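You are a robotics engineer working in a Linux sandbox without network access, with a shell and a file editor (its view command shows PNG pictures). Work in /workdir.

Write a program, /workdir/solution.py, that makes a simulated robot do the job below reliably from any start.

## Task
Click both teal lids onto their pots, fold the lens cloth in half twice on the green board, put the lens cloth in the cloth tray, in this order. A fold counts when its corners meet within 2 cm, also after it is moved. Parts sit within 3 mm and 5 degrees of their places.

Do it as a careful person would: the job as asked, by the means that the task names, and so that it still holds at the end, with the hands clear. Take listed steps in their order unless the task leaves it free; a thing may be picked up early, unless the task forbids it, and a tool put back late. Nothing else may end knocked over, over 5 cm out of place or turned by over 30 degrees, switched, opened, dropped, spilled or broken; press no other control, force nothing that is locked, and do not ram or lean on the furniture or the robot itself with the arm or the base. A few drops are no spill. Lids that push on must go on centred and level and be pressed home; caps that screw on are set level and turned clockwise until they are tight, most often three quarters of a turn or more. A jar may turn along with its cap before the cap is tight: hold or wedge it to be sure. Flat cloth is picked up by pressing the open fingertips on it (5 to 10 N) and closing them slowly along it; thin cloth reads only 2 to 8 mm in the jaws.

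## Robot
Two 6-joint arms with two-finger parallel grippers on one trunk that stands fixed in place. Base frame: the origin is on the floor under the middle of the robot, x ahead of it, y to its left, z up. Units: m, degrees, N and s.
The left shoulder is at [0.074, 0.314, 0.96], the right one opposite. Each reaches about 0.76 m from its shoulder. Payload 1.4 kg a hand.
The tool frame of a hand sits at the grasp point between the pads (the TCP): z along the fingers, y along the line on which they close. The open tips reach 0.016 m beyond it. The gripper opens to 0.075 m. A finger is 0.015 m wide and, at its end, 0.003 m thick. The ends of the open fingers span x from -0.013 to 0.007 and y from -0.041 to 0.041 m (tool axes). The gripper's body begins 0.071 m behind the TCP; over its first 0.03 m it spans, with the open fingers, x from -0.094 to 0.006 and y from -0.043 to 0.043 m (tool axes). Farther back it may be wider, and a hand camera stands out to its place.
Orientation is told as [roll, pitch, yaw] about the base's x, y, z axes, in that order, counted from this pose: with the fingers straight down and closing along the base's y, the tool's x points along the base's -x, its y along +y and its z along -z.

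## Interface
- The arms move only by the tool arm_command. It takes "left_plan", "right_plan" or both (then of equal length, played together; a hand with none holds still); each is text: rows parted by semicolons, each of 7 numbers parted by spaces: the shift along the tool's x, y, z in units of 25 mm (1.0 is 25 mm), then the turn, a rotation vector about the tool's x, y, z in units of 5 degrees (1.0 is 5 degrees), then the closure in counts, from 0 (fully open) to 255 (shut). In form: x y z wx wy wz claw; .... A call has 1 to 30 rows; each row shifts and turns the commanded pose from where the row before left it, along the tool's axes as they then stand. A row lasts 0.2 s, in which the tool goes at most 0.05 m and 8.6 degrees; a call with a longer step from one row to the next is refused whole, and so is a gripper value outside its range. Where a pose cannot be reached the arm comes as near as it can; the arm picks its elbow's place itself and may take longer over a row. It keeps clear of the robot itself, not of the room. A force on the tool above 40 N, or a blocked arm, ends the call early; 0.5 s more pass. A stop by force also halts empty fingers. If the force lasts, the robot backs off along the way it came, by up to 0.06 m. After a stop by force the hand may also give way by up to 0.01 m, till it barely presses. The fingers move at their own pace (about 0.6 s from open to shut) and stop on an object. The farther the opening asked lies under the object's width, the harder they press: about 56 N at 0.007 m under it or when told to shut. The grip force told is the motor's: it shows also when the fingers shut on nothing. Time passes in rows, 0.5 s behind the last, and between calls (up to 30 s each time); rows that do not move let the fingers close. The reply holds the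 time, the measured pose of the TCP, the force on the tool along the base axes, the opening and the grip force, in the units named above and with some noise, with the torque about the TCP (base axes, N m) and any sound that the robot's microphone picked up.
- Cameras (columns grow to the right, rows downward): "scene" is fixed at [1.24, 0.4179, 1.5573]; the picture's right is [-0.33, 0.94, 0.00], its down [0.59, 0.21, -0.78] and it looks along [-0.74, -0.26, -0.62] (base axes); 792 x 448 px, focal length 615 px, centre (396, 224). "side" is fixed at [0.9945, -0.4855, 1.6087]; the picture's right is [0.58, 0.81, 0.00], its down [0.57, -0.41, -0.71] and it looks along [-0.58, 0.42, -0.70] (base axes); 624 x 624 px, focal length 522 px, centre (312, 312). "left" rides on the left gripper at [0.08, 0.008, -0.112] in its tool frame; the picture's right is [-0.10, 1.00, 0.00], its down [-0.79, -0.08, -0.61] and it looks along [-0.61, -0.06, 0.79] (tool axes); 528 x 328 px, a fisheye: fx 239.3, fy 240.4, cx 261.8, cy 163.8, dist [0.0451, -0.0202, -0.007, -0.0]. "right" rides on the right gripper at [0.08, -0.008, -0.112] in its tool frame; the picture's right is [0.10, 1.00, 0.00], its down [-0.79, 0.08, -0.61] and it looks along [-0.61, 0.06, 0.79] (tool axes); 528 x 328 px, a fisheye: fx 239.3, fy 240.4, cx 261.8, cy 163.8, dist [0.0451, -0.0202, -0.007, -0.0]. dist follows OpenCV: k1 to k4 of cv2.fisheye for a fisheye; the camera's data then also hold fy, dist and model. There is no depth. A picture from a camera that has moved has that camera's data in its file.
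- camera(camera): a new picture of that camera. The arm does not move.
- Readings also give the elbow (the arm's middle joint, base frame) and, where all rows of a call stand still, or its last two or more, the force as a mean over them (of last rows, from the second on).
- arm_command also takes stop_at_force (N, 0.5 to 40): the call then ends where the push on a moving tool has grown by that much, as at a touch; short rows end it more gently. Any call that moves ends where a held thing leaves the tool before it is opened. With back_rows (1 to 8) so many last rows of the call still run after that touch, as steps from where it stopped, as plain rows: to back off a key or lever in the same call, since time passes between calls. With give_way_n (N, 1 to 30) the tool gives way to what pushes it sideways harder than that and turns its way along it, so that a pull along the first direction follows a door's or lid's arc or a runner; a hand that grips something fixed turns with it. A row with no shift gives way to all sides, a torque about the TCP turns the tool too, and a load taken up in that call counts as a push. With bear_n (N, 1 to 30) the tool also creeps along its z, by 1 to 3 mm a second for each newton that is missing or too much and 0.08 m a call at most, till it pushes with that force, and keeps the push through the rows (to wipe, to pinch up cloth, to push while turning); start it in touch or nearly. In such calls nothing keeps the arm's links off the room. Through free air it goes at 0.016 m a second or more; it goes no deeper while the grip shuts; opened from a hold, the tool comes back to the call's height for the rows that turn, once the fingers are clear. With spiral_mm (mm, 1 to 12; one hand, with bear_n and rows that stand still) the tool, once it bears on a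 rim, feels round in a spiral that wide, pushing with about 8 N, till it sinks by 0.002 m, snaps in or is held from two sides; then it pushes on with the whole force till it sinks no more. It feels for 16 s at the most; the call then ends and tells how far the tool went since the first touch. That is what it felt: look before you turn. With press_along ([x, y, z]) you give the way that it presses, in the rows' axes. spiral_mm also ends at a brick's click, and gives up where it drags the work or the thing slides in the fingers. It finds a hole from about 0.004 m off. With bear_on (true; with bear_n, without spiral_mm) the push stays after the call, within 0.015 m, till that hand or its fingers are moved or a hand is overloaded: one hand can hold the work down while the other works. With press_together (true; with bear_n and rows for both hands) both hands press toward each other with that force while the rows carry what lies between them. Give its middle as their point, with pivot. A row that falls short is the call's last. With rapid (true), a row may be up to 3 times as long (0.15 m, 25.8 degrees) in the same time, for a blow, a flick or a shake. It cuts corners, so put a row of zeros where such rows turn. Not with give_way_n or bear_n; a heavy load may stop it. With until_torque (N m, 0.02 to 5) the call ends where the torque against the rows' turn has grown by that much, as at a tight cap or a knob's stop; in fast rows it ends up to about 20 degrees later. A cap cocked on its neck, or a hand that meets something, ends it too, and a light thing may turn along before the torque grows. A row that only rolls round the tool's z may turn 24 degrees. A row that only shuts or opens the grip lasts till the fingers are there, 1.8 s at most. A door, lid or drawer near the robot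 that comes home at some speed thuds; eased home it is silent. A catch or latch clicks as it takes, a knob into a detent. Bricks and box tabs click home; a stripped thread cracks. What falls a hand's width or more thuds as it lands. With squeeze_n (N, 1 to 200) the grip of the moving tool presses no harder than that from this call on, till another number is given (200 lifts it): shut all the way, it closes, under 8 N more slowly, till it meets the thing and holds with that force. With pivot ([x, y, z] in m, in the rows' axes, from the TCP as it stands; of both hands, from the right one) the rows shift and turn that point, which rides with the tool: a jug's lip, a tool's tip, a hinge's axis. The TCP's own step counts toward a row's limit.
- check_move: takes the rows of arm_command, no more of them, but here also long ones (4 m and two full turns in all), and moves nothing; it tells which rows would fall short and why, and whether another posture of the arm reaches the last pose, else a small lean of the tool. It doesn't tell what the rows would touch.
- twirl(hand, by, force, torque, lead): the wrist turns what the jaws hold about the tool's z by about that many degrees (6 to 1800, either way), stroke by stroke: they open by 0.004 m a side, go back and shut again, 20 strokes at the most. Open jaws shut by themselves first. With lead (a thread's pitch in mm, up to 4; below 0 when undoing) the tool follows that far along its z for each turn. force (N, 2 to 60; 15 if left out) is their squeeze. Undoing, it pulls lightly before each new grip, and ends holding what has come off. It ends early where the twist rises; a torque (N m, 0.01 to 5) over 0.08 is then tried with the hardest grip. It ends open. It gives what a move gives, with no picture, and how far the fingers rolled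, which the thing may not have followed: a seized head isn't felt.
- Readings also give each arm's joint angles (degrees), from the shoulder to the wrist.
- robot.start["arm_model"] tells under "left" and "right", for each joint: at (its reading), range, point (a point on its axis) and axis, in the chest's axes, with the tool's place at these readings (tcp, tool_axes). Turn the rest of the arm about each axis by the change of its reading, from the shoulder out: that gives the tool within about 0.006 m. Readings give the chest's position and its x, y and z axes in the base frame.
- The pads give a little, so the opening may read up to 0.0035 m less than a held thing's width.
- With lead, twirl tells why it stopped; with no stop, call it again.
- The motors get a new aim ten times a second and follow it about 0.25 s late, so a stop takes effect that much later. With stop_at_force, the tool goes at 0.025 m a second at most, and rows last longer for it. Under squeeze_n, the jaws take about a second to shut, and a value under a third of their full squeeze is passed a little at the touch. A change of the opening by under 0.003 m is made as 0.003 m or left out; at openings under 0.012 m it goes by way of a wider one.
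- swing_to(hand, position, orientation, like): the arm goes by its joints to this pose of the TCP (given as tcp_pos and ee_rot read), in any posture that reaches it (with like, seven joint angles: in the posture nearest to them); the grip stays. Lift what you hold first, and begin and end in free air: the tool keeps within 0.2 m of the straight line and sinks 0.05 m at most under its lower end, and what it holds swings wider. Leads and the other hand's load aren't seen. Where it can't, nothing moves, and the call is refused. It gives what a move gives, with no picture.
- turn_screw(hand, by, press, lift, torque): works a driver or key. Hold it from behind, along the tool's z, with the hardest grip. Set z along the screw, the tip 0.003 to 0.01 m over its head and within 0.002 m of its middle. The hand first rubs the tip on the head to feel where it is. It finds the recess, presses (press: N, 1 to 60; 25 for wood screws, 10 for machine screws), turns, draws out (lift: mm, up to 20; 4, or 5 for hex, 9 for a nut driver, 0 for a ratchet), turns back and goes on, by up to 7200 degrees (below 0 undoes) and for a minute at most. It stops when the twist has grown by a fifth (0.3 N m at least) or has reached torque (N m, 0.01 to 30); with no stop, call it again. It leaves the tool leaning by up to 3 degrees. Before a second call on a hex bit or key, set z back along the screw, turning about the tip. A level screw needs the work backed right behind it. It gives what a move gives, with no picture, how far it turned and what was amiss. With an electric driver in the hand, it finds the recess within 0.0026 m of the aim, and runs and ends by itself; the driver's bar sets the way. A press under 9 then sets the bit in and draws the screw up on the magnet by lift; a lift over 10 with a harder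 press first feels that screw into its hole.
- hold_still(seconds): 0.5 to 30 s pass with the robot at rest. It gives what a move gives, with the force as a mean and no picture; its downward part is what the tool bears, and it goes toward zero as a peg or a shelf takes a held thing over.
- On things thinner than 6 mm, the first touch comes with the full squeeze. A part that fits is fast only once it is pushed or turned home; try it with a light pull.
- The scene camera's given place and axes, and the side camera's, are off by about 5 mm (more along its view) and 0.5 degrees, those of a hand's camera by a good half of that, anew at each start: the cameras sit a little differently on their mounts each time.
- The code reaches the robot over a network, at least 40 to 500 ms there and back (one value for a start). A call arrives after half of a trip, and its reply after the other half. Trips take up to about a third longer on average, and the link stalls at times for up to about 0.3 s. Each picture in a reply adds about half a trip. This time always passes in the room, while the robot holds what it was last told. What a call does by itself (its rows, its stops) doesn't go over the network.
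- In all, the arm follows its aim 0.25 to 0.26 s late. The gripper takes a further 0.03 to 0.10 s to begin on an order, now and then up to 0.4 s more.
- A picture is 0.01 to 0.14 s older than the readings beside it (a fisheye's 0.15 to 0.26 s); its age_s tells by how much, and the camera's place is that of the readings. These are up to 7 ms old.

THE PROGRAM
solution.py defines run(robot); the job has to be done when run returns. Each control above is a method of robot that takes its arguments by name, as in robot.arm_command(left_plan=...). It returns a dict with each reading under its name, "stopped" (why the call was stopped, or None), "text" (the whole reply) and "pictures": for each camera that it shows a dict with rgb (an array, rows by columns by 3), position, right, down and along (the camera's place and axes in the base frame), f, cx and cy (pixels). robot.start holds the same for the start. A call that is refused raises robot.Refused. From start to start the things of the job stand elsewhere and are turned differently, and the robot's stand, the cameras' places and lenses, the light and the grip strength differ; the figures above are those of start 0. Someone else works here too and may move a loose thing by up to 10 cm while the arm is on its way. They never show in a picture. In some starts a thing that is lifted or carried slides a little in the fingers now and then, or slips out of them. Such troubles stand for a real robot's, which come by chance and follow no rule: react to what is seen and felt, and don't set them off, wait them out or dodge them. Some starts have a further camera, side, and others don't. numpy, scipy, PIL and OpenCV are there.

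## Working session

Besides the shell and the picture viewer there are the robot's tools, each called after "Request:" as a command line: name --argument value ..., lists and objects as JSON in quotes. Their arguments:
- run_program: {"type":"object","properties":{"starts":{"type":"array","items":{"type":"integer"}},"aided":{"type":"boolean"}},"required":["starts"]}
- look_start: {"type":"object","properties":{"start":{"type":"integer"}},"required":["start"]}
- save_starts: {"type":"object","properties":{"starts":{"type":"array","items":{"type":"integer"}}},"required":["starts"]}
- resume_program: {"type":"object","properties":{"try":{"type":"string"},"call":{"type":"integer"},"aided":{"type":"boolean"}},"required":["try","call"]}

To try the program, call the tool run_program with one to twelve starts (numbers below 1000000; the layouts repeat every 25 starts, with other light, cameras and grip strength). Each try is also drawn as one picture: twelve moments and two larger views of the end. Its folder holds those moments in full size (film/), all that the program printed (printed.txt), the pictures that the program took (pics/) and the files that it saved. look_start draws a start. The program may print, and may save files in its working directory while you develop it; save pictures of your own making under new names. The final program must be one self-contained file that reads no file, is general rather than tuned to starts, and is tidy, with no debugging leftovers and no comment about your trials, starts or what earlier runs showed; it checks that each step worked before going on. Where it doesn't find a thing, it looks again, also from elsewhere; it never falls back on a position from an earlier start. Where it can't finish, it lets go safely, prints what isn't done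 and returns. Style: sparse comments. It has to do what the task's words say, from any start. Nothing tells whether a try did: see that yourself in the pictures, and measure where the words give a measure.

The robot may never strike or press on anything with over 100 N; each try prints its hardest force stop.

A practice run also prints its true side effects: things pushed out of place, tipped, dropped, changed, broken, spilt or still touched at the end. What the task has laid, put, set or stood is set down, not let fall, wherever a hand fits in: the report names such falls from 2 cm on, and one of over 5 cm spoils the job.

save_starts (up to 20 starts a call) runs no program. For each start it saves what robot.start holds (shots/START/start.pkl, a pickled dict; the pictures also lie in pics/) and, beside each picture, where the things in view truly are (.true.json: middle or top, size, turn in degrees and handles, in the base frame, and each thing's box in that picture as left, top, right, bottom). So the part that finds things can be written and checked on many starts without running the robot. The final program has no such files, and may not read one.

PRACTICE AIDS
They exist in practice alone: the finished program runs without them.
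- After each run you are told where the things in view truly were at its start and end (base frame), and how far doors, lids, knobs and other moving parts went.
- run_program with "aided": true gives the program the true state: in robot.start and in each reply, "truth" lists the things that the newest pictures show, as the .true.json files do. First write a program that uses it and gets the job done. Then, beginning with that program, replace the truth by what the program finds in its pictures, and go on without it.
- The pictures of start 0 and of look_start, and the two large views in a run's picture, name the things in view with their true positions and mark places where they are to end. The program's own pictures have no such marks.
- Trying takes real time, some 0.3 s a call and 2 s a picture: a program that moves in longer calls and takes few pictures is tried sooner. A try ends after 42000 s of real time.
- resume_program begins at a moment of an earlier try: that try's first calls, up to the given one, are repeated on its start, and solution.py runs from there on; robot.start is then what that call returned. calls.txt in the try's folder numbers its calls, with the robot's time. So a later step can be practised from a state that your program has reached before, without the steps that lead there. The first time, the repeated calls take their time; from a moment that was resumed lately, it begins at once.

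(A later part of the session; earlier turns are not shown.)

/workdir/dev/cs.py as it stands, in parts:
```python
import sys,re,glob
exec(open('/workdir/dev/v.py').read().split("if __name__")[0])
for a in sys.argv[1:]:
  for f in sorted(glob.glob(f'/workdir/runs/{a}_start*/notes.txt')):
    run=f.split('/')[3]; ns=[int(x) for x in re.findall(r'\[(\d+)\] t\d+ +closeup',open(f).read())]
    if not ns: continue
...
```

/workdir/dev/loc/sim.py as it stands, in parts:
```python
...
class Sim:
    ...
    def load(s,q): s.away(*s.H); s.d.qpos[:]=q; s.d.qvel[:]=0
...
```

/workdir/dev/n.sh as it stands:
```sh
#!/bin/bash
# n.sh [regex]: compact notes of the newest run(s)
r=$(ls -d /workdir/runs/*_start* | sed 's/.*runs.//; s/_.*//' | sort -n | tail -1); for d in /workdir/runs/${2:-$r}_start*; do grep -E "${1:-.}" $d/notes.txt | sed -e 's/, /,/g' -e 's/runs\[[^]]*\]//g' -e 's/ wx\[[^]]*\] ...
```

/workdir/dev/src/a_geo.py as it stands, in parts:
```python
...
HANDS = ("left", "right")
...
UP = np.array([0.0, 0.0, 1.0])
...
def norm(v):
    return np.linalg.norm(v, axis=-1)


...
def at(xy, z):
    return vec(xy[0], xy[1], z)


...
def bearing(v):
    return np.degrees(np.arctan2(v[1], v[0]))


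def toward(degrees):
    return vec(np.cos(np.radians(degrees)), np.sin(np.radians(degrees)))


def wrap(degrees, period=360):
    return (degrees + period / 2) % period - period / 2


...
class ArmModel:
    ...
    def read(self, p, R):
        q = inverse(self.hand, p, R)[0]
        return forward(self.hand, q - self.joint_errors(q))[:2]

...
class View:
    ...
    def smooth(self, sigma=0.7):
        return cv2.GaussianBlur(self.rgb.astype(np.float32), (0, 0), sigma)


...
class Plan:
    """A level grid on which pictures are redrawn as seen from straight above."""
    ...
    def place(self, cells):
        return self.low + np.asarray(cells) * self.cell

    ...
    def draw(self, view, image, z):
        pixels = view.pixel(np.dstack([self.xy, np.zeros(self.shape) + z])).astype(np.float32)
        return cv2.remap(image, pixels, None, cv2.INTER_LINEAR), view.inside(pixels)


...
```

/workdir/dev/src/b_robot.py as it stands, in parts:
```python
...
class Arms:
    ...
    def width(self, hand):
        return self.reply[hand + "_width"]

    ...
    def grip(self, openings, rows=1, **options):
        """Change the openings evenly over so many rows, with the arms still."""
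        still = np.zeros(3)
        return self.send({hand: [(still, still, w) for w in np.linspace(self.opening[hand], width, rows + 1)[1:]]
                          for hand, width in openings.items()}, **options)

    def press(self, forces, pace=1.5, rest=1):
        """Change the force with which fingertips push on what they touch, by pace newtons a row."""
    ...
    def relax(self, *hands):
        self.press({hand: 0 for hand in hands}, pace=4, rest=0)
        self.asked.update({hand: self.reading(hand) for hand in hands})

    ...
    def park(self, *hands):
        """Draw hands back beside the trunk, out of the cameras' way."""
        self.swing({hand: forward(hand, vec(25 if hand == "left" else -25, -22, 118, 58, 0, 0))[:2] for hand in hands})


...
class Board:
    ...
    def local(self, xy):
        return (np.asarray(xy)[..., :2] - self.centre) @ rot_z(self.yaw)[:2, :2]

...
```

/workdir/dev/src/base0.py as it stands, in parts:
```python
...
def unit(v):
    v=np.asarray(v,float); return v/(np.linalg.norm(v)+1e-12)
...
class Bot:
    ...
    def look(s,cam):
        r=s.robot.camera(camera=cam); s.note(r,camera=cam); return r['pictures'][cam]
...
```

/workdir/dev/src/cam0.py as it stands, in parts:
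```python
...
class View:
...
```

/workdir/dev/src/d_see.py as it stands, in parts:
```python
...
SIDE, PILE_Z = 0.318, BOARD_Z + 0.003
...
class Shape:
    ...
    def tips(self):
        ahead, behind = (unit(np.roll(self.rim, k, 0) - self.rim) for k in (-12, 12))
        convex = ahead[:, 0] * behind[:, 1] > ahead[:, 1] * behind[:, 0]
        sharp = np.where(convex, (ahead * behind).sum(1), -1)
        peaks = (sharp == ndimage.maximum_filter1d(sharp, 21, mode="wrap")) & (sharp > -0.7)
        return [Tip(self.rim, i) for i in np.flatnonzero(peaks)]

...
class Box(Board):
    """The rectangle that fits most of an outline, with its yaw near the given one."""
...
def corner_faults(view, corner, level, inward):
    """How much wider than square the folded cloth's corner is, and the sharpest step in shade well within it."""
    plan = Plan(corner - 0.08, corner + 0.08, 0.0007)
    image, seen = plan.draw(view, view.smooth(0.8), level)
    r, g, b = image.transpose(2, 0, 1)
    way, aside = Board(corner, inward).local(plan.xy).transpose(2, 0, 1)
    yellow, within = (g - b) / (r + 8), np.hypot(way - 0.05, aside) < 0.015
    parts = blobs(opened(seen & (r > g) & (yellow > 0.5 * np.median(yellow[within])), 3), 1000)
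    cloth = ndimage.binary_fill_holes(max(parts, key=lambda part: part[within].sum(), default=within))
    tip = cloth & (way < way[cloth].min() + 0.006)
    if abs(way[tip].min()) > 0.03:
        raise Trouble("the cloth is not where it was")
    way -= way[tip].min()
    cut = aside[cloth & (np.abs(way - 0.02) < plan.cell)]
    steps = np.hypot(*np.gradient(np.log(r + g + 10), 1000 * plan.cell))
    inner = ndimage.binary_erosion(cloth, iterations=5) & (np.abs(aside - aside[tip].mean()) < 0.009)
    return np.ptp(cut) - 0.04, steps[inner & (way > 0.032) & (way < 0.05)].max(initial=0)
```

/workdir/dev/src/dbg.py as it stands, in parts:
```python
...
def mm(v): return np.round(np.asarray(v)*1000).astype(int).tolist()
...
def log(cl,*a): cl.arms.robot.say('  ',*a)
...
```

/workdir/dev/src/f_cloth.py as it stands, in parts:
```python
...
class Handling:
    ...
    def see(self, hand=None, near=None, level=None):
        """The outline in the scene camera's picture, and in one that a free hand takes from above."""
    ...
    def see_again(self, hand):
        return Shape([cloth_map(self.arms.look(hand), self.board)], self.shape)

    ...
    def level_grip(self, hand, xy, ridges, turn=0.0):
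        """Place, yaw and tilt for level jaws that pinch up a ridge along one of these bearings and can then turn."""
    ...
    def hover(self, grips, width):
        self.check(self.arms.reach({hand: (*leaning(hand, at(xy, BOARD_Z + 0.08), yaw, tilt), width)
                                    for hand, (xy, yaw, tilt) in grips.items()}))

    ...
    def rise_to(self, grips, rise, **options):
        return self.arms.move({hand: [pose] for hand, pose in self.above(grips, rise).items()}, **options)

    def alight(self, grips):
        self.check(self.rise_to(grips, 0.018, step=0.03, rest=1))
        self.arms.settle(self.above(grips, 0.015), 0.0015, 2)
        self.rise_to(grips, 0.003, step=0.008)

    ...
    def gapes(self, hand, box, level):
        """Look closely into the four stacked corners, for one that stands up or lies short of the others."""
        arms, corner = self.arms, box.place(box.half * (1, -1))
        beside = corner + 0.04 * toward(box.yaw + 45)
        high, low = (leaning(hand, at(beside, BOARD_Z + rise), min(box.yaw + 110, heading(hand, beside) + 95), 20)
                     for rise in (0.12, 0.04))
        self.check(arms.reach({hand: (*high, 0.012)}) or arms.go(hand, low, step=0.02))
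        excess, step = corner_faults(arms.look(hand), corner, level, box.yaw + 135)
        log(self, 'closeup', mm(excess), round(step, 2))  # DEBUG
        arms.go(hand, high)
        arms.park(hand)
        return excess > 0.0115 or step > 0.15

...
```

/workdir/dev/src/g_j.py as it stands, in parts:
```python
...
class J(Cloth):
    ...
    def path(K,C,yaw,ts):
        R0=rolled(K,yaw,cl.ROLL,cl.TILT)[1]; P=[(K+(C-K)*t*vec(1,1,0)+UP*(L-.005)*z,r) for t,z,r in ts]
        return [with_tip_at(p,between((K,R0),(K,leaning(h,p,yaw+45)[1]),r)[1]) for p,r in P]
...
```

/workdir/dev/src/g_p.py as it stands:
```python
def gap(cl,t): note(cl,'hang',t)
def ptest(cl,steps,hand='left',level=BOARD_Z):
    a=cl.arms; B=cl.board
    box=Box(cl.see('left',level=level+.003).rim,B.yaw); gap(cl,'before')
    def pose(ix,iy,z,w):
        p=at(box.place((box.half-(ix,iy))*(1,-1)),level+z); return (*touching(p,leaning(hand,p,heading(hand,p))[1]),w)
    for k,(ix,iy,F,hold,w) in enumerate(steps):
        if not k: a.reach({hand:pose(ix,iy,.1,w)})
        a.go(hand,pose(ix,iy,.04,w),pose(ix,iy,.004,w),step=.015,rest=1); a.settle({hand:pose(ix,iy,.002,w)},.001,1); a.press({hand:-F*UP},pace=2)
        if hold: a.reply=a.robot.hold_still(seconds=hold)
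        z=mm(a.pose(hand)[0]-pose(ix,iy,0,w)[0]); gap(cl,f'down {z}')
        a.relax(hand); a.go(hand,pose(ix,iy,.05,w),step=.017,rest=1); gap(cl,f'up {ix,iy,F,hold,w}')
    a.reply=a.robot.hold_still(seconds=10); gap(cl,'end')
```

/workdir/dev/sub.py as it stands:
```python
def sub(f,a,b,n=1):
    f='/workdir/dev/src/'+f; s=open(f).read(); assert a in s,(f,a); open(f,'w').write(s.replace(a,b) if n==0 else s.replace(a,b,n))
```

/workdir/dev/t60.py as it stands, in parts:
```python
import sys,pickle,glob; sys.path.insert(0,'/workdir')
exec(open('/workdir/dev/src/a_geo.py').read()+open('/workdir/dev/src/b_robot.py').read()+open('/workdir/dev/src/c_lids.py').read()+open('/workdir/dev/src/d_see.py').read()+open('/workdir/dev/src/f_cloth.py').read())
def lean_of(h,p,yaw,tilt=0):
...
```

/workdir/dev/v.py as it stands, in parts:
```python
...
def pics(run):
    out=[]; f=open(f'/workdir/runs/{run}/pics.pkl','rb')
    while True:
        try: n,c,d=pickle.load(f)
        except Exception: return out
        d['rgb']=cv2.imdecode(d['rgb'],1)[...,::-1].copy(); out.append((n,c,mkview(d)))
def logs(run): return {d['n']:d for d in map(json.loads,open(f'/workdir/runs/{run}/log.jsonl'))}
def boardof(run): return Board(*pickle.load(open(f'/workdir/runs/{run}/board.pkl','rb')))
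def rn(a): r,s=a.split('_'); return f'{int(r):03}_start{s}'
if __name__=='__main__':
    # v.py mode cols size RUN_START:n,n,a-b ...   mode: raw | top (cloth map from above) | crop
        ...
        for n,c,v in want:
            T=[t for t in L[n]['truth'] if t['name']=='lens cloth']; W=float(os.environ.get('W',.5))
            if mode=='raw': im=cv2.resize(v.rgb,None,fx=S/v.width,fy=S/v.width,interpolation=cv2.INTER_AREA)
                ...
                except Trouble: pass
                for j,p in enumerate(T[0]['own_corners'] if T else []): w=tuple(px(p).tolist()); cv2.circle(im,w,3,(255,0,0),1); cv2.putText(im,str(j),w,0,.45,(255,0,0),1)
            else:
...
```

```bash
cd /workdir/dev; cat > cm.py <<'E'
import sys,re,glob,pickle,os
exec(open('/workdir/dev/v.py').read().split("if __name__")[0])
S=pickle.load(open('close.pkl','rb')) if os.path.exists('close.pkl') else {}
for a in sys.argv[1:]:
  for f in sorted(glob.glob(f'/workdir/runs/{a}_start*/notes.txt')):
    run=f.split('/')[3]; ns=[int(x) for x in re.findall(r'\[(\d+)\] t\d+ +closeup',open(f).read())]
    if not ns: continue
    L=logs(run); P=pics(run); B=boardof(run)
    for n in ns:
        n,c,v=[p for p in P if p[0]<=n][-1]; t=[t for t in L[n]['truth'] if t['name']=='lens cloth'][0]; T=np.array(t['own_corners'])
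        S[f"{run.replace('start','')[1:]}:{n}{c[0]}"]=(v.__dict__,T,bearing(np.array(t['centre'][:2])-T[:,:2].mean(0)))
pickle.dump(S,open('close.pkl','wb'))
ims=[]
for k,(d,T,inw) in sorted(S.items(),key=lambda kv:norm(kv[1][1][:,None]-kv[1][1][None]).max()):
    v=View.__new__(View); v.__dict__.update(d); G=norm(T[:,None]-T[None]).max()
    if G>.036: continue
    lev=T[:,2].min()+.002; c=T[:,:2].mean(0); plan=Plan(c-.06,c+.06,.0005); im,seen=plan.draw(v,v.smooth(.3),lev); im=np.ascontiguousarray(im.astype(np.uint8))
    F=Board(c,inw); w,a=np.mgrid[-.02:.06:.0005,-.04:.04:.0005]; xy=F.place(np.dstack([w,a]))
    ij=(xy-(c-.06))/.0005
    o=plan.xy; i0=np.array([[*(o[1,0]-o[0,0])],[*(o[0,1]-o[0,0])]]); ij=(xy-o[0,0])@np.linalg.inv(i0)
    im=cv2.remap(im,ij[...,1].astype('f'),ij[...,0].astype('f'),1)
    for p in T:
        q=v.p+(p-v.p)*(lev-v.p[2])/(p[2]-v.p[2]); l=F.local(q); cv2.circle(im,(int((l[1]+.04)/.0005),int((l[0]+.02)/.0005)),1,(255,0,0),-1)
    e=v.p-at(c,lev); cv2.putText(im,f'{k} G{G*1000:.0f} z{np.ptp(T[:,2])*1000:.0f}',(0,10),0,.36,(0,255,255)); cv2.putText(im,f'el{np.degrees(np.arcsin(unit(e)[2])):.0f} az{wrap(bearing(-e)-inw):.0f}',(0,156),0,.36,(0,0,255)); ims.append(im)
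C=10; ims+=[0*ims[0]]*(-len(ims)%C); cv2.imwrite('s1.png',np.vstack([np.hstack(ims[i:i+C]) for i in range(0,len(ims),C)])[...,::-1])
E
python3 cm.py 179 181 182
```

```text
(no output)
```

View /workdir/dev/s1.png

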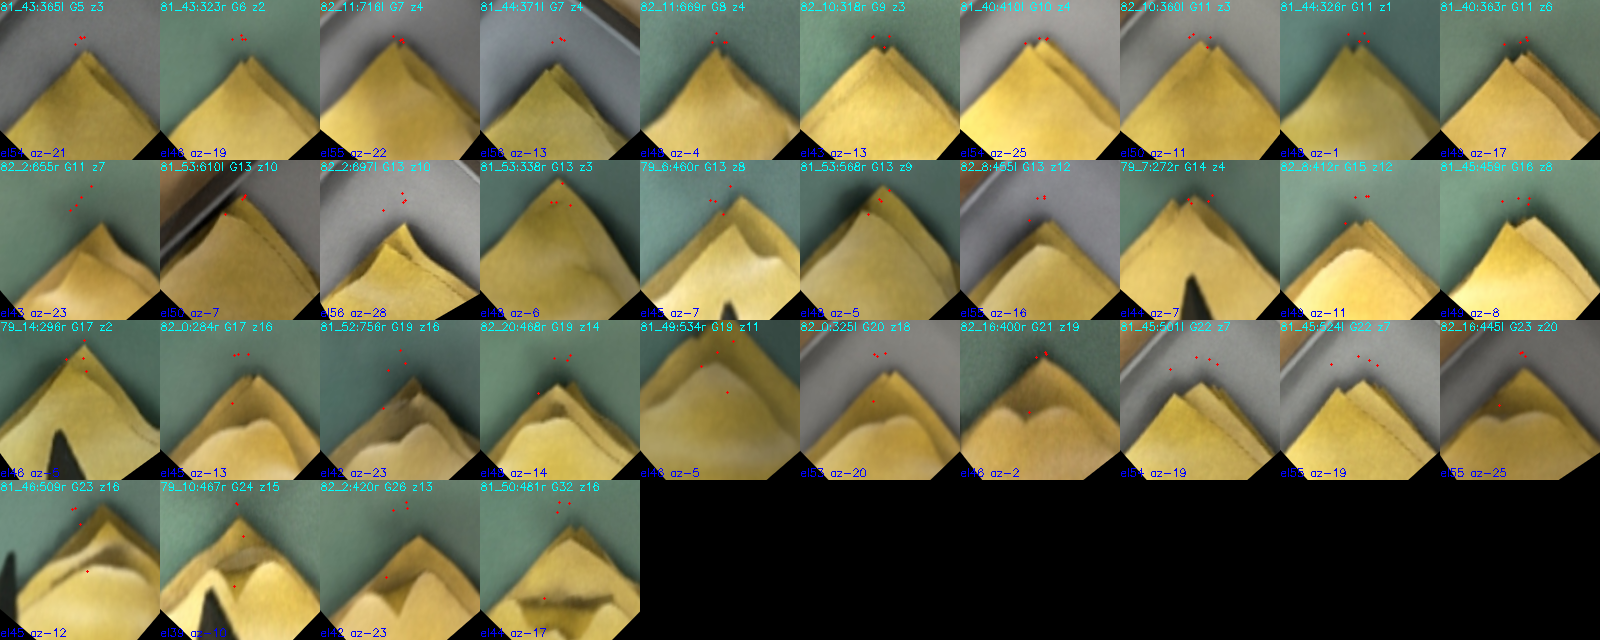

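```bash
cd /workdir/dev; cat > p1.py <<'E'
from sub import sub
sub('d_see.py','''    """How much wider than square the folded cloth's corner is, and the sharpest step in shade well within it."""
    plan = Plan(corner - 0.08, corner + 0.08, 0.0007)
    image, seen = plan.draw(view, view.smooth(0.8), level)
    r, g, b = image.transpose(2, 0, 1)
    way, aside = Board(corner, inward).local(plan.xy).transpose(2, 0, 1)
''','''    """How much wider than square the folded cloth's corner is, and how plain an edge runs across it well within."""
    plan = Plan(corner - 0.08, corner + 0.08, 0.0007)
    image, seen = plan.draw(view, view.smooth(0.8), level)
    r, g, b = image.transpose(2, 0, 1)
    way, aside = Board(corner, inward).local(plan.xy).transpose(2, 0, 1)
''')
sub('d_see.py','''    steps = np.hypot(*np.gradient(np.log(r + g + 10), 1000 * plan.cell))
    inner = ndimage.binary_erosion(cloth, iterations=5) & (np.abs(aside - aside[tip].mean()) < 0.009)
    return np.ptp(cut) - 0.04, steps[inner & (way > 0.032) & (way < 0.05)].max(initial=0)''','''    steps = np.hypot(*np.gradient(np.log(r + g + 2 * b + 10), 1000 * plan.cell))
    inner = ndimage.binary_erosion(cloth, iterations=5) & (way > FROM) & (way < 0.045)
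    lines = cut.mean() + np.linspace(-0.008, 0.008, 9)
    return np.ptp(cut) - 0.04, np.quantile([steps[inner & (np.abs(aside - line) < plan.cell)].max(initial=0) for line in lines], QU)''')
E
PYTHONPATH=. python3 p1.py; cat > cn.py <<'E'
import pickle
exec(open('/workdir/dev/v.py').read().split("if __name__")[0])
S=pickle.load(open('close.pkl','rb'))
for k,(d,T,inw) in sorted(S.items(),key=lambda kv:norm(kv[1][1][:,None]-kv[1][1][None]).max()):
    v=View.__new__(View); v.__dict__.update(d); G=norm(T[:,None]-T[None]).max(); o=[]
    for FROM,QU in ((.016,.25),(.019,.25),(.019,.5),(.022,.25)):
        try: e,s=corner_faults(v,T[:,:2].mean(0),T[:,2].min()+.002,inw)
        except Trouble: e=s=-1
        o.append(int(s*1000))
    print(k,'G%d z%d e%d'%(G*1000+.5,np.ptp(T[:,2])*1000,e*1000),*o,end=' | ')
E
head -12 v.py; python3 cn.py; echo; C=200 ./n.sh 'flat|across' 182 | grep -v 'area 0.[0-5]' | sed 's/tip.*c[0-9]:[0-9]* \[\[/[[/' | cut -c1-110
```

```text
import os; os.environ.setdefault('MODS','a_geo b_robot c_lids d_see f_cloth')
exec(open('/workdir/dev/dl.py').read())
def pics(run):
    out=[]; f=open(f'/workdir/runs/{run}/pics.pkl','rb')
    while True:
        try: n,c,d=pickle.load(f)
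        except Exception: return out
        d['rgb']=cv2.imdecode(d['rgb'],1)[...,::-1].copy(); out.append((n,c,mkview(d)))
def logs(run): return {d['n']:d for d in map(json.loads,open(f'/workdir/runs/{run}/log.jsonl'))}
def boardof(run): return Board(*pickle.load(open(f'/workdir/runs/{run}/board.pkl','rb')))
def rn(a): r,s=a.split('_'); return f'{int(r):03}_start{s}'
if __name__=='__main__':
81_43:365l G5 z3 e3 31 25 31 24 | 81_43:323r G6 z2 e5 28 28 29 25 | 82_11:716l G7 z4 e6 27 24 33 22 | 81_44:371l G7 z4 e0 33 31 33 20 | 82_11:669r G8 z4 e1 29 28 32 25 | 82_10:318r G9 z3 e11 29 27 30 23 | 81_40:410l G10 z4 e7 23 23 24 17 | 82_10:360l G11 z3 e7 25 24 28 23 | 81_44:326r G11 z1 e4 22 18 20 18 | 81_40:363r G11 z6 e8 30 27 30 22 | 82_2:655r G11 z7 e4 65 42 49 35 | 81_53:610l G13 z10 e6 27 26 28 25 | 82_2:697l G13 z10 e2 32 29 35 29 | 81_53:338r G13 z3 e0 35 35 39 35 | 79_6:460r G13 z8 e8 145 32 179 32 | 81_53:568r G13 z9 e2 27 21 27 19 | 82_8:455l G13 z12 e5 28 26 28 18 | 79_7:272r G14 z4 e11 113 33 324 33 | 82_8:412r G15 z12 e7 116 18 20 15 | 81_45:459r G16 z8 e6 37 37 39 35 | 79_14:296r G17 z2 e0 37 29 37 19 | 82_0:284r G17 z16 e7 233 233 250 229 | 81_52:756r G19 z16 e0 286 286 307 286 | 82_20:468r G19 z14 e10 137 36 76 17 | 81_49:534r G19 z11 e7 142 142 149 142 | 82_0:325l G20 z18 e7 172 172 184 172 | 82_16:400r G21 z19 e8 151 151 153 151 | 81_45:501l G22 z7 e10 36 35 37 31 | 81_45:524l G22 z7 e11 27 27 35 23 | 82_16:445l G23 z20 e5 200 200 239 198 | 81_46:509r G23 z16 e3 290 284 295 284 | 79_10:467r G24 z15 e6 142 142 218 142 | 82_2:420r G26 z13 e6 137 125 249 15 | 81_50:481r G32 z16 e3 161 161 209 161 | 82_21:588r G53 z19 e7 175 59 67 52 | 82_24:580r G69 z10 e24 180 180 261 119 | 
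[163] flat area 0.95 [[113,155],[-157,153],[-148,-145],[104,-157]] open 0.9 top 19 l:w0.002
[163] across [318,315]
[169] flat area 0.64 [[-61,-62],[-163,140],[56,-74],[-188,-228]] open 0.59 top 27 l:w0.0018
[197] flat area 0.85 [[83,155],[-149,163],[-153,-126],[72,-160]] open 0.82 top 24 l:w0.0018
[197] across [319,312]
[227] flat area 0.85 [[93,170],[-131,139],[-165,-136],[109,-140]] open 0.82 top 31 l:w0.0021
[227] across [312,302]
[547] flat area 0.78 [[-145,111],[-202,-132],[94,-145],[73,155]] open 0.76 top 35 l:w0.0029
[547] across [309,298]
[150] flat area 0.65 [[-63,42],[-114,141],[64,-23],[-168,-190]] open 0.6 top 45 l:w0.0022
[150] across [247,308]
[191] flat area 0.7 [[-23,220],[-118,130],[-151,-151],[70,-70]] open 0.66 top 50 l:w0.0019
[191] across [309,311]
[192] SLIP the cloth did not spread flat [[-23,220],[-118,130],[-151,-151],[70,-70]] open 0.66 top 50 l:w0.001
[280] flat area 0.92 [[-150,-149],[-153,157],[121,142],[97,-169]] open 0.88 top 19 l:w0.0019
[280] across [318,312]
[192] flat area 0.67 [[16,156],[-149,152],[-179,-119],[84,-111]] open 0.67 top 24 l:w0.0018
[192] across [293,268]
[193] SLIP the cloth did not spread flat [[16,156],[-149,152],[-179,-119],[84,-111]] open 0.67 top 24 l:w0.001
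[300] flat area 0.88 [[-145,-150],[-148,143],[116,129],[75,-178]] open 0.87 top 23 l:w0.0018
[300] across [312,315]
[532] flat area 0.87 [[-168,-145],[74,-162],[99,147],[-148,138]] open 0.84 top 23 l:w0.0018
[532] across [318,307]
[149] flat area 0.84 [[50,177],[-127,134],[-159,-154],[77,-134]] open 0.76 top 21 l:w0.0018
[149] across [320,338]
[150] SLIP the cloth did not spread flat [[50,177],[-127,134],[-159,-154],[77,-134]] open 0.76 top 21 l:w0.001
[242] flat area 0.77 [[61,130],[-153,141],[-153,-143],[96,-141]] open 0.71 top 33 l:w0.002
[243] SLIP the cloth did not spread flat [[61,130],[-153,142],[-153,-143],[96,-141]] open 0.71 top 33 l:w0.002
[344] flat area 0.89 [[-164,-152],[-168,151],[116,119],[64,-188]] open 0.85 top 18 l:w0.0018
[344] across [308,303]
[297] flat area 0.89 [[111,145],[-140,135],[-170,-130],[78,-168]] open 0.84 top 31 l:w0.002
[297] across [316,300]
[431] flat area 0.93 [[-139,-152],[-152,151],[102,172],[126,-138]] open 0.88 top 21 l:w0.0018
[431] across [312,310]
[222] SLIP the cloth did not spread flat [[-213,-113],[-136,147],[-252,-127],[56,-172]] open 0.49 top 27 l:w0.
[340] flat area 0.68 [[0,191],[79,-99],[-117,-115],[-164,139]] open 0.66 top 27 l:w0.0018
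[340] across [319,276]
[341] SLIP the cloth did not spread flat [[0,191],[79,-99],[-117,-115],[-164,139]] open 0.66 top 27 l:w0.0018
[440] flat area 0.79 [[-163,-145],[51,-169],[68,144],[-149,144]] open 0.78 top 24 l:w0.002
[440] across [314,302]
[169] flat area 0.81 [[54,140],[-136,110],[-156,-171],[84,-146]] open 0.74 top 25 l:w0.002
[169] across [304,312]
[170] SLIP the cloth did not spread flat [[54,140],[-136,110],[-156,-171],[84,-146]] open 0.74 top 25 l:w0.002
[259] flat area 0.9 [[-152,-146],[-157,157],[98,156],[97,-158]] open 0.85 top 16 l:w0.002
[259] across [318,308]
[519] flat area 0.91 [[-128,-136],[-155,157],[101,145],[96,-149]] open 0.83 top 38 l:w0.0022
[519] across [301,312]
[177] SLIP the cloth did not spread flat [[-138,-136],[-154,149],[-29,19],[96,-78]] open 0.56 top 30 l:w0.0022
[290] flat area 0.95 [[121,139],[-164,157],[-147,-156],[104,-175]] open 0.9 top 17 l:w0.0019
[290] across [318,315]
[241] flat area 0.63 [[-91,-130],[99,19],[-167,150],[-100,1]] open 0.58 top 31 l:w0.0022
[270] flat area 0.69 [[43,-104],[-166,-146],[-110,133],[-34,170]] open 0.63 top 27 l:w0.0019
[271] SLIP the cloth did not spread flat [[43,-104],[-166,-146],[-110,133],[-34,170]] open 0.63 top 27 l:w0.00
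[371] SLIP the cloth did not spread flat [[-177,150],[-9,-26],[-107,-74],[-145,-142]] open 0.29 top 44 l:w0.00
[477] flat area 0.91 [[103,-158],[100,150],[-151,147],[-151,-146]] open 0.86 top 26 l:w0.0019
[477] across [315,311]
```

```bash
cd /workdir/dev; cat > p1.py <<'E'
from sub import sub
sub('d_see.py','(way > FROM) & (way < 0.045)','(way > 0.018) & (way < 0.07)')
sub('d_see.py','''    return np.ptp(cut) - 0.04, np.quantile([steps[inner & (np.abs(aside - line) < plan.cell)].max(initial=0) for line in lines], QU)''','''    edges = [steps[inner & (np.abs(aside - line) < plan.cell)].max(initial=0) for line in lines]
    return np.ptp(cut) - 0.04, np.quantile(edges, 0.25)''')
sub('f_cloth.py','step > 0.15','step > 0.085')
E
PYTHONPATH=. python3 p1.py; sed -i 's/in ((.016,.25),(.019,.25),(.019,.5),(.022,.25))/in ((0,0),)/; s/print(k,/print(/' cn.py; python3 cn.py; python3 sv.py 5 320 182_16:191 182_2:192 182_20:149,242 182_24:340 182_5:169 182_9:270 182_0:197 182_11:547 182_8:290
```

```text
G5 z3 e3 29 | G6 z2 e5 28 | G7 z4 e6 28 | G7 z4 e0 33 | G8 z4 e1 28 | G9 z3 e11 29 | G10 z4 e7 23 | G11 z3 e7 25 | G11 z1 e4 22 | G11 z6 e8 28 | G11 z7 e4 46 | G13 z10 e6 26 | G13 z10 e2 29 | G13 z3 e0 38 | G13 z8 e8 202 | G13 z9 e2 27 | G13 z12 e5 26 | G14 z4 e11 373 | G15 z12 e7 19 | G16 z8 e6 37 | G17 z2 e0 63 | G17 z16 e7 233 | G19 z16 e0 286 | G19 z14 e10 117 | G19 z11 e7 142 | G20 z18 e7 172 | G21 z19 e8 151 | G22 z7 e10 36 | G22 z7 e11 27 | G23 z20 e5 200 | G23 z16 e3 286 | G24 z15 e6 262 | G26 z13 e6 137 | G32 z16 e3 208 | G53 z19 e7 65 | G69 z10 e24 180 | 
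```

View /workdir/dev/s1.png

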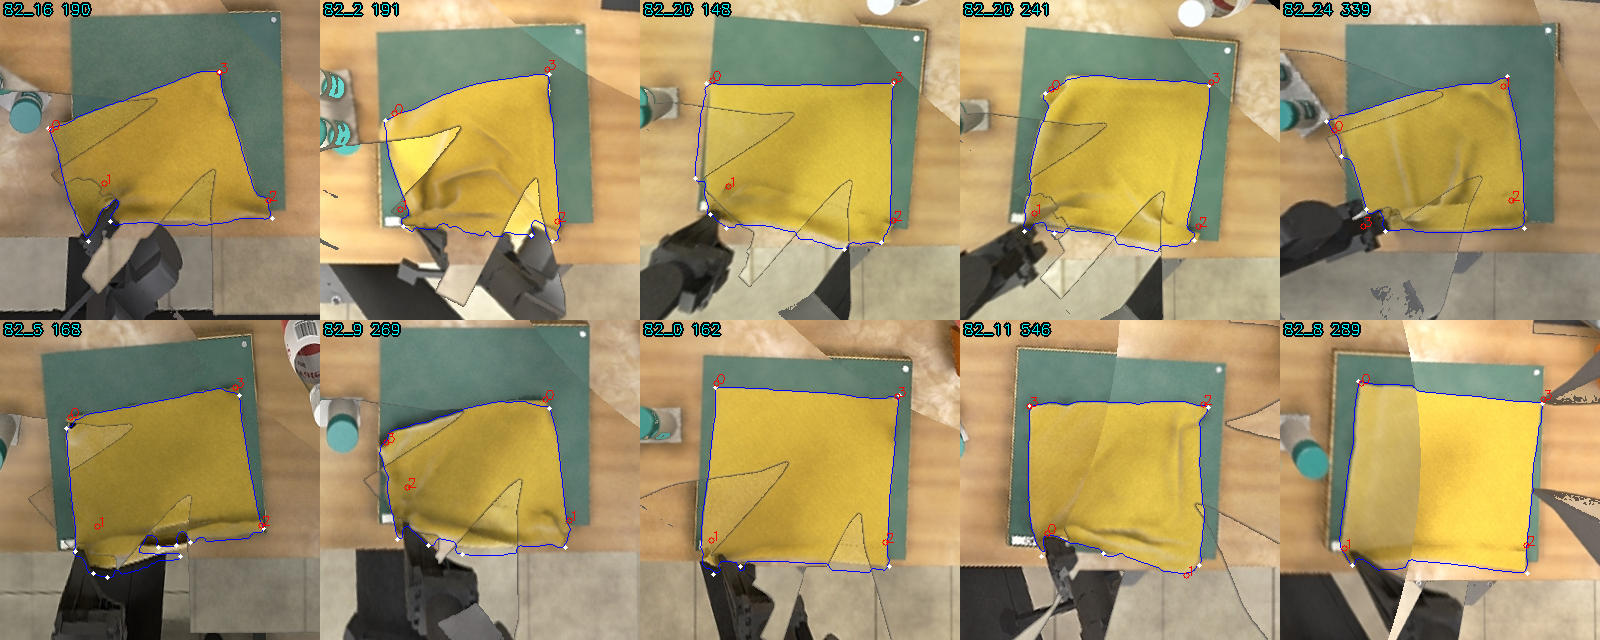

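```bash
cd /workdir/dev; sed -i 's/(way > 0.018) \& (way < 0.07)/(way > 0.018) \& (way < 0.045)/' src/d_see.py; cat >> src/g_p.py <<'E'
def ktest(cl,steps,hand='left'):
    a=cl.arms; B=cl.board
    box=Box(cl.see('left',level=PILE_Z).rim,B.yaw); gap(cl,'before'); K=box.place(box.half*(1,-1))
    for d,w,w2,F in steps:
        g=cl.level_grip(hand,K+(d+w/2)*toward(box.yaw+135),[box.yaw+45]); cl.hover({hand:g},w)
        sh=cl.see_again(hand); shift=min((t.place-K for t in sh.tips()),key=norm); log(cl,'shift',mm(shift),g[1:]); g={hand:(g[0]+shift,*g[1:])}
        cl.alight(g); a.press({hand:-F*UP},pace=2); a.look(hand); gap(cl,'down')
        a.grip({hand:w2},4); a.look(hand); gap(cl,f'shut {a.width(hand)}')
        a.grip({hand:w},4); gap(cl,'open'); a.relax(hand); cl.rise_to(g,.05,step=.015,rest=1); a.look(hand); gap(cl,f'up {d,w,w2,F}')
    a.park(hand); cl.gapes('right',box,PILE_Z); gap(cl,'end')
E
./x 'reheld(cl); guarded(lambda:ktest(cl,[(.01,.036,.02,3.5)]))' g_p.py
```

```text
built
```

Request:
resume_program --try "182_start0" --call 263 --aided true

```text
start 0: the program ran to its end; ended at 470 s after 37 calls; force stops 0; side effects: none; picture: runs/186_start0/film.png
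truly, at the start (base frame, m): lens pad holder middle [0.554, 0.279, 0.774], turned -89.0 degrees; teal lid middle [0.434, 0.369, 0.756], turned -79.0 degrees; teal lid middle [0.454, 0.281, 0.756], turned -73.0 degrees; lens cloth middle [0.469, -0.308, 0.77], its own corners [[0.567, -0.278, 0.751], [0.519, -0.367, 0.751], [0.489, -0.356, 0.781], [0.36, -0.224, 0.751]], 30% lying open; green board top [0.494, -0.007, 0.762], turned -92.0 degrees; cloth tray top [0.45, 0.581, 0.754], turned -89.0 degrees; green board middle [0.494, -0.007, 0.756], turned -92.0 degrees; cloth tray middle [0.45, 0.581, 0.76], turned -89.0 degrees
truly, at the end (base frame, m): lens pad holder middle [0.55, 0.279, 0.774], turned -90.0 degrees; teal lid middle [0.551, 0.239, 0.797], turned -97.0 degrees; teal lid middle [0.55, 0.319, 0.797], turned -67.0 degrees; lens cloth middle [0.442, 0.107, 0.765], its own corners [[0.512, 0.03, 0.766], [0.507, 0.038, 0.782], [0.515, 0.033, 0.763], [0.515, 0.035, 0.765]], 26% lying open; green board top [0.494, -0.007, 0.762], turned -92.0 degrees; cloth tray top [0.45, 0.581, 0.754], turned -89.0 degrees; antistatic bag middle [0.38, -0.56, 0.761], turned -100.0 degrees; cloth tray middle [0.45, 0.581, 0.76], turned -89.0 degrees; grey instrument box middle [0.215, -0.725, 0.845], turned -86.0 degrees; antistatic bag middle [0.55, -0.535, 0.77], turned -78.0 degrees; stubby power driver middle [0.493, -0.675, 0.772], turned -28.0 degrees; relay middle [0.649, -0.296, 0.765], turned -82.0 degrees; capacitor middle [0.664, -0.379, 0.77], turned -82.0 degrees; terminal block middle [0.657, -0.338, 0.76], turned -82.0 degrees
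```

```bash
cd /workdir/dev; C=170 ./n.sh '.'; cat > hp.py <<'E'
import sys
exec(open('/workdir/dev/v.py').read().split("if __name__")[0])
ims=[]
for n,c,v in pics(rn(sys.argv[1])):
    if c in HANDS:
        im=cv2.resize(v.rgb[60:220,160:370],None,fx=1.5,fy=1.5,interpolation=cv2.INTER_CUBIC); cv2.putText(im,f'{n}{c[0]}',(0,14),0,.5,(0,255,255)); ims.append(im)
ims=ims[1:]; C=5; ims+=[0*ims[0]]*(-len(ims)%C); cv2.imwrite('s1.png',np.vstack([np.hstack(ims[i:i+C]) for i in range(0,len(ims),C)])[...,::-1])
E
python3 hp.py 186_0
```

```text
[7] hang before GAP 22 rel[[1,-6,-2],[-7,5,13],[2,1,-7],[4,1,-5]] open 0.25 top 20
[11] shift [-3,-2] (np.float64(44.0928256195121),np.float64(2.5))
[18] hang down GAP 24 rel[[1,-6,-5],[-8,5,15],[3,0,-6],[5,1,-5]] open 0.25 top 20
[22] hang shut 0.0187 GAP 26 rel[[-3,-2,-4],[-9,5,15],[5,-3,-5],[6,0,-5]] open 0.26 top 21
[24] hang open GAP 22 rel[[-1,-4,-3],[-6,4,13],[3,-1,-6],[3,1,-4]] open 0.26 top 20
[29] hang up (0.01,0.036,0.02,3.5) GAP 21 rel[[0,-4,-3],[-5,4,13],[3,-1,-6],[3,1,-4]] open 0.26 top 20
[34] closeup 10 0.22
[37] hang end GAP 21 rel[[0,-4,-3],[-5,4,13],[3,-1,-6],[3,1,-4]] open 0.26 top 20
```

View /workdir/dev/s1.png

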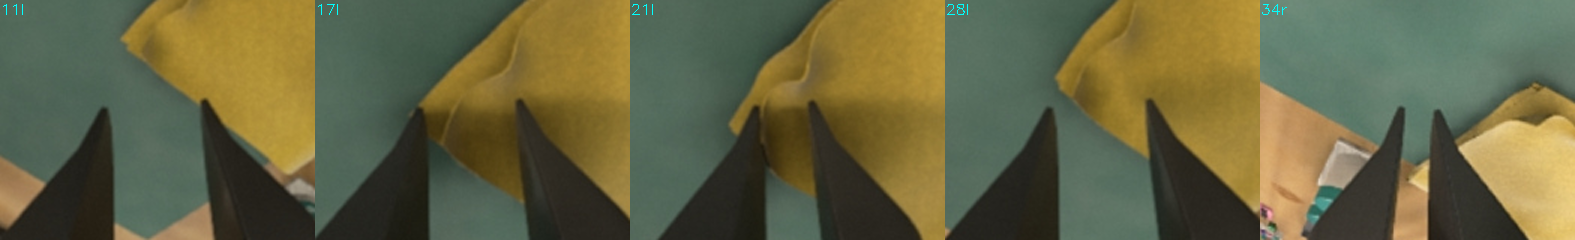

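```bash
cd /workdir/dev; ./x 'reheld(cl); guarded(lambda:ktest(cl,[(.022,.036,.018,3.5),(.016,.03,.012,3.5)]))' g_p.py
```

```text
built
```

Request:
resume_program --try "182_start0" --call 263 --aided true

```text
start 0: the program ran to its end; ended at 489 s after 60 calls; force stops 0; side effects: none; picture: runs/187_start0/film.png
truly, at the start (base frame, m): lens pad holder middle [0.554, 0.279, 0.774], turned -89.0 degrees; teal lid middle [0.434, 0.369, 0.756], turned -79.0 degrees; teal lid middle [0.454, 0.281, 0.756], turned -73.0 degrees; lens cloth middle [0.469, -0.308, 0.77], its own corners [[0.567, -0.278, 0.751], [0.519, -0.367, 0.751], [0.489, -0.356, 0.781], [0.36, -0.224, 0.751]], 30% lying open; green board top [0.494, -0.007, 0.762], turned -92.0 degrees; cloth tray top [0.45, 0.581, 0.754], turned -89.0 degrees; green board middle [0.494, -0.007, 0.756], turned -92.0 degrees; cloth tray middle [0.45, 0.581, 0.76], turned -89.0 degrees
truly, at the end (base frame, m): lens pad holder middle [0.55, 0.279, 0.774], turned -90.0 degrees; teal lid middle [0.551, 0.239, 0.797], turned -97.0 degrees; teal lid middle [0.55, 0.319, 0.797], turned -67.0 degrees; lens cloth middle [0.443, 0.105, 0.765], its own corners [[0.512, 0.029, 0.766], [0.513, 0.034, 0.77], [0.515, 0.033, 0.763], [0.516, 0.034, 0.764]], 26% lying open; green board top [0.494, -0.007, 0.762], turned -92.0 degrees; cloth tray top [0.45, 0.581, 0.754], turned -89.0 degrees; antistatic bag middle [0.38, -0.56, 0.761], turned -100.0 degrees; cloth tray middle [0.45, 0.581, 0.76], turned -89.0 degrees; grey instrument box middle [0.215, -0.725, 0.845], turned -86.0 degrees; antistatic bag middle [0.55, -0.535, 0.77], turned -78.0 degrees; stubby power driver middle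 [0.493, -0.675, 0.772], turned -28.0 degrees; relay middle [0.649, -0.296, 0.765], turned -82.0 degrees; capacitor middle [0.664, -0.379, 0.77], turned -82.0 degrees; terminal block middle [0.657, -0.338, 0.76], turned -82.0 degrees
```

```bash
cd /workdir/dev; C=170 ./n.sh '.'; python3 hp.py 187_0
```

```text
[7] hang before GAP 22 rel[[1,-6,-2],[-7,5,13],[2,1,-7],[4,1,-5]] open 0.25 top 20
[11] shift [-2,-2] (np.float64(44.0928256195121),np.float64(0.0))
[18] hang down GAP 9 rel[[-2,-5,-1],[-1,3,4],[0,1,-2],[2,2,-1]] open 0.25 top 13
[22] hang shut 0.0167 GAP 9 rel[[-3,-3,0],[-3,5,2],[3,-1,-2],[4,0,-1]] open 0.26 top 20
[24] hang open GAP 9 rel[[-2,-4,-2],[0,1,6],[0,1,-3],[2,2,-2]] open 0.27 top 14
[29] hang up (0.022,0.036,0.018,3.5) GAP 9 rel[[-2,-4,0],[-1,1,6],[0,1,-3],[2,2,-2]] open 0.27 top 14
[33] shift [-2,-2] (np.float64(44.0928256195121),np.float64(0.0))
[41] hang down GAP 7 rel[[-2,-4,0],[0,0,1],[0,1,-1],[2,2,0]] open 0.27 top 14
[45] hang shut 0.0112 GAP 12 rel[[-2,-3,1],[-6,6,1],[4,-2,-1],[5,-1,0]] open 0.25 top 18
[47] hang open GAP 6 rel[[-2,-4,0],[0,1,1],[1,1,-1],[2,2,-1]] open 0.26 top 16
[52] hang up (0.016,0.03,0.012,3.5) GAP 7 rel[[-2,-4,0],[-1,1,4],[1,1,-3],[2,2,-2]] open 0.26 top 16
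[57] closeup 12 0.12
[60] hang end GAP 7 rel[[-2,-4,0],[-1,1,4],[1,1,-3],[2,2,-2]] open 0.26 top 16
```

View /workdir/dev/s1.png

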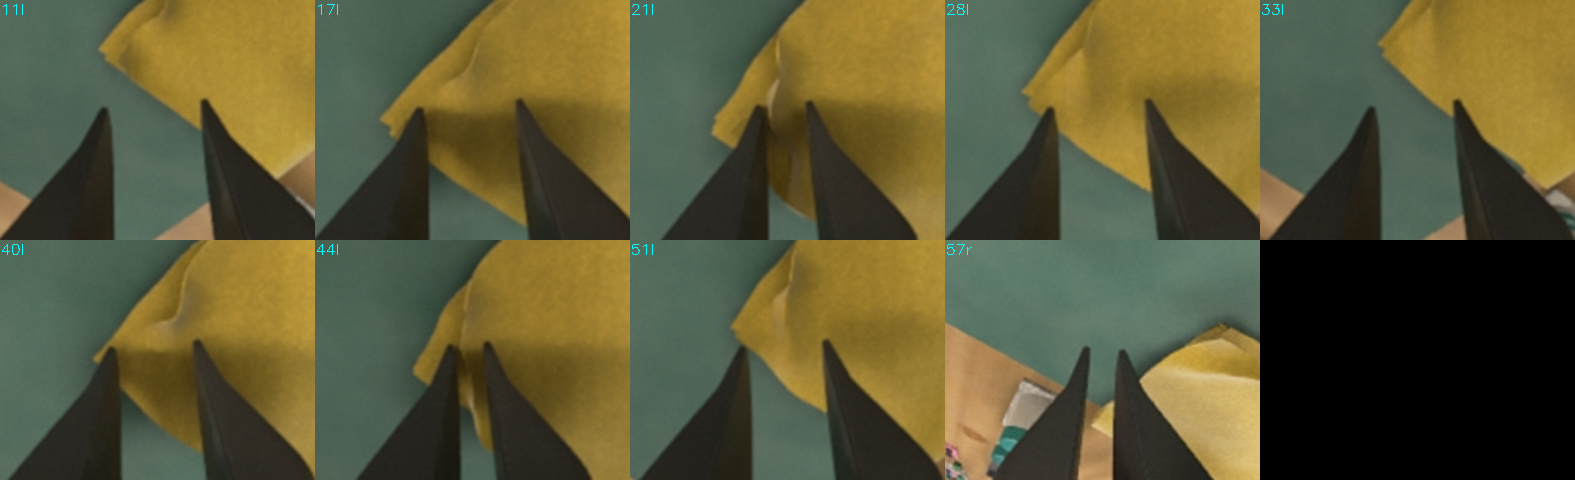

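```bash
cd /workdir/dev; python3 fo.py 2 181 | grep ' j' | tr '\n' ';'; python3 fo.py 2 179 | grep ' j' | tr '\n' ';'; echo; python3 fo.py 1 182 | cut -c1-260; grep -h -A4 ' sides' ../runs/182_start{21,5}/notes.txt | grep pinch | cut -c1-90
```

```text
40:251 j12 w19 r144/0 ;43:212 j15 w19 r141/-25 ;44:213 j16 w22 r139/-25 ;45:337 j13 w19 r148/-25 ;46:402 j16 w20 r135/10 ;49:420 j15 w20 r138/7 ;50:371 j15 w20 r141/-25 ;52:648 j12 w19 r149/-25 ;53:224 j15 w27 r140/-25 ;53:455 j15 w19 r145/-22 ;1:274 j13 w21 r142/-25 ;5:287 j13 w20 r142/-22 ;6:324 j17 w78 w21 r141/-18 ;7:159 j11 w20 r150/-2 ;8:416 j14;9:164 j17 w30 r139/-7 ;9:393 j24;10:356 j11 w21 r145/-25 ;12:174 j13 w20 r145/-25 ;13:280 j16 w23 r138/-15 ;14:180 j13 w19 r146/-18 ;22:172 j14 w18;22:389 j13 w29 r131/-5 ;23:185 j16 w18 r148/-12 ;
0:173 [159,-162] l0 r0 s285 D[142,143] [[1,-2,-1],[1,4,0]] [200] box[164,321] rag2 [[2,-2,-1],[1,4,0]] [217] box[164,321] rag2 [[1,-2,-1],[2,3,-1]]
2:310 [157,-149] l0 r0 s286 D[143,139] [[-14,-15,3],[7,-6,-16]] [338] box[153,321] rag3 [[-13,-12,1],[4,-4,-16]] [355] box[153,321] rag2 [[-12,-13,1],[1,-2,-11]]
2:542 [157,-150] l0 r0 s281 D[143,146] [[3,-6,-6],[5,-2,-1]] [571] box[156,319] rag3 [[3,-5,-7],[6,-3,-1]] [588] box[156,319] rag2 [[3,-4,-5],[4,-4,-1]]
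5:269 [157,-157] l0 r0 s269 D[145,143] [[-5,5,-2],[4,3,0]] [298] box[156,308] rag5 [[-5,2,-1],[5,0,0]] [315] box[156,308] rag5 [[-4,2,-1],[1,1,0]]
5:529 [150,-166] l0m r0 l0m l0 s278 D[144,140] [[28,-20,11],[-33,-27,0]] [578] box[157,320] rag5 [[24,-22,4],[-22,-25,0]]
8:300 [159,-163] l0 r0 s283 D[151,146] [[1,-3,0],[-1,0,0]] [327] box[162,323] rag2 [[1,-1,0],[1,1,0]] [344] box[162,323] rag2 [[1,-2,0],[1,1,-1]]
9:487 [162,-159] l5 r0 s270 D[140,143] [[6,-1,6],[1,-1,-14]] [516] box[159,318] rag4 [[4,1,4],[1,-1,-13]] [533] box[159,318] rag3 [[4,2,1],[2,0,-12]]
10:207 [159,-160] l0 r0 s288 D[146,145] [[0,-1,-1],[0,4,-9]] [235] box[159,321] rag2 [[0,1,-1],[1,4,-10]] [252] box[159,321] rag2 [[0,1,-1],[0,3,-5]]
11:237 [159,-156] l10 r0 s271 D[144,145] [[0,6,-2],[3,0,-1]] [267] box[160,318] rag2 [[-1,2,-2],[5,-2,-2]] [284] box[160,319] rag2 [[-1,1,-1],[6,-1,-2]]
11:557 [154,-155] l7.5 r0 s262 D[145,145] [[1,9,-7],[2,3,-14]] [585] box[158,315] rag4 [[0,9,-6],[4,0,-12]] [602] box[158,315] rag4 [[2,8,-5],[5,1,-13]]
16:290 [161,-153] l0 r0 s282 D[144,141] [[-1,2,0],[2,-1,-3]] [316] box[160,320] rag2 [[-1,2,-1],[2,-2,-4]] [333] box[160,320] rag2 [[0,0,-1],[2,-1,-1]]
20:354 [160,-152] l0 r0 s291 D[143,145] [[0,-2,-5],[3,-1,-4]] [383] box[159,321] rag2 [[0,-1,-6],[4,-1,-4]] [400] box[160,322] rag1 [[1,1,-2],[4,0,-3]]
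21:307 [156,-157] l40 r0 s258 D[128,151] [[-28,17,0],[35,23,-1]]
21:441 [155,-161] l30m r0 l30m l30 s259 D[136,148] [[-16,0,-10],[-5,6,0]] [486] box[158,310] rag4 [[-18,8,0],[1,6,0]] [503] box[157,309] rag3 [[-18,7,0],[1,6,0]]
24:450 [161,167] l20 r0 s269 D[142,141] [[5,-1,-6],[-1,2,0]] [480] box[159,309] rag4 [[1,-5,-9],[0,-2,-1]] [497] box[159,309] rag4 [[1,-3,-7],[1,-1,-1]]
[317] t454    pinch l yaw -98 tilt 40.0 off [1, -1, 8] [-2, -1, 8] w 0.0018
[317] t454    pinch r yaw 76 tilt 0.0 off [1, -1, 5] [4, -1, 5] w 0.002
[448] t685    pinch l yaw -92 tilt 30.0 off [2, -2, 8] [-3, -3, 8] w 0.0
[448] t685    pinch r yaw 88 tilt 0.0 off [-1, -1, 5] [2, -2, 5] w 0.0018
[458] t704    pinch l yaw -92 tilt 30.0 off [2, -1, 13] [-3, -1, 8] w 0.0
[467] t716    pinch l yaw -92 tilt 30.0 off [2, -1, 8] [-3, -3, 8] w 0.0018
[279] t460    pinch l yaw -85 tilt 0.0 off [1, -1, 5] [2, -1, 5] w 0.0018
[279] t460    pinch r yaw 92 tilt 0.0 off [0, 0, 4] [1, -1, 4] w 0.002
[539] t889    pinch l yaw -88 tilt 0.0 off [2, -1, 5] [-1, 0, 5] w 0.0
[539] t889    pinch r yaw 95 tilt 0.0 off [1, -1, 4] [2, 0, 5] w 0.002
[548] t901    pinch l yaw -88 tilt 0.0 off [0, 0, 5] [1, 0, 5] w 0.0
[559] t920    pinch l yaw -88 tilt 0.0 off [-1, 0, 6] [0, 1, 5] w 0.002
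```

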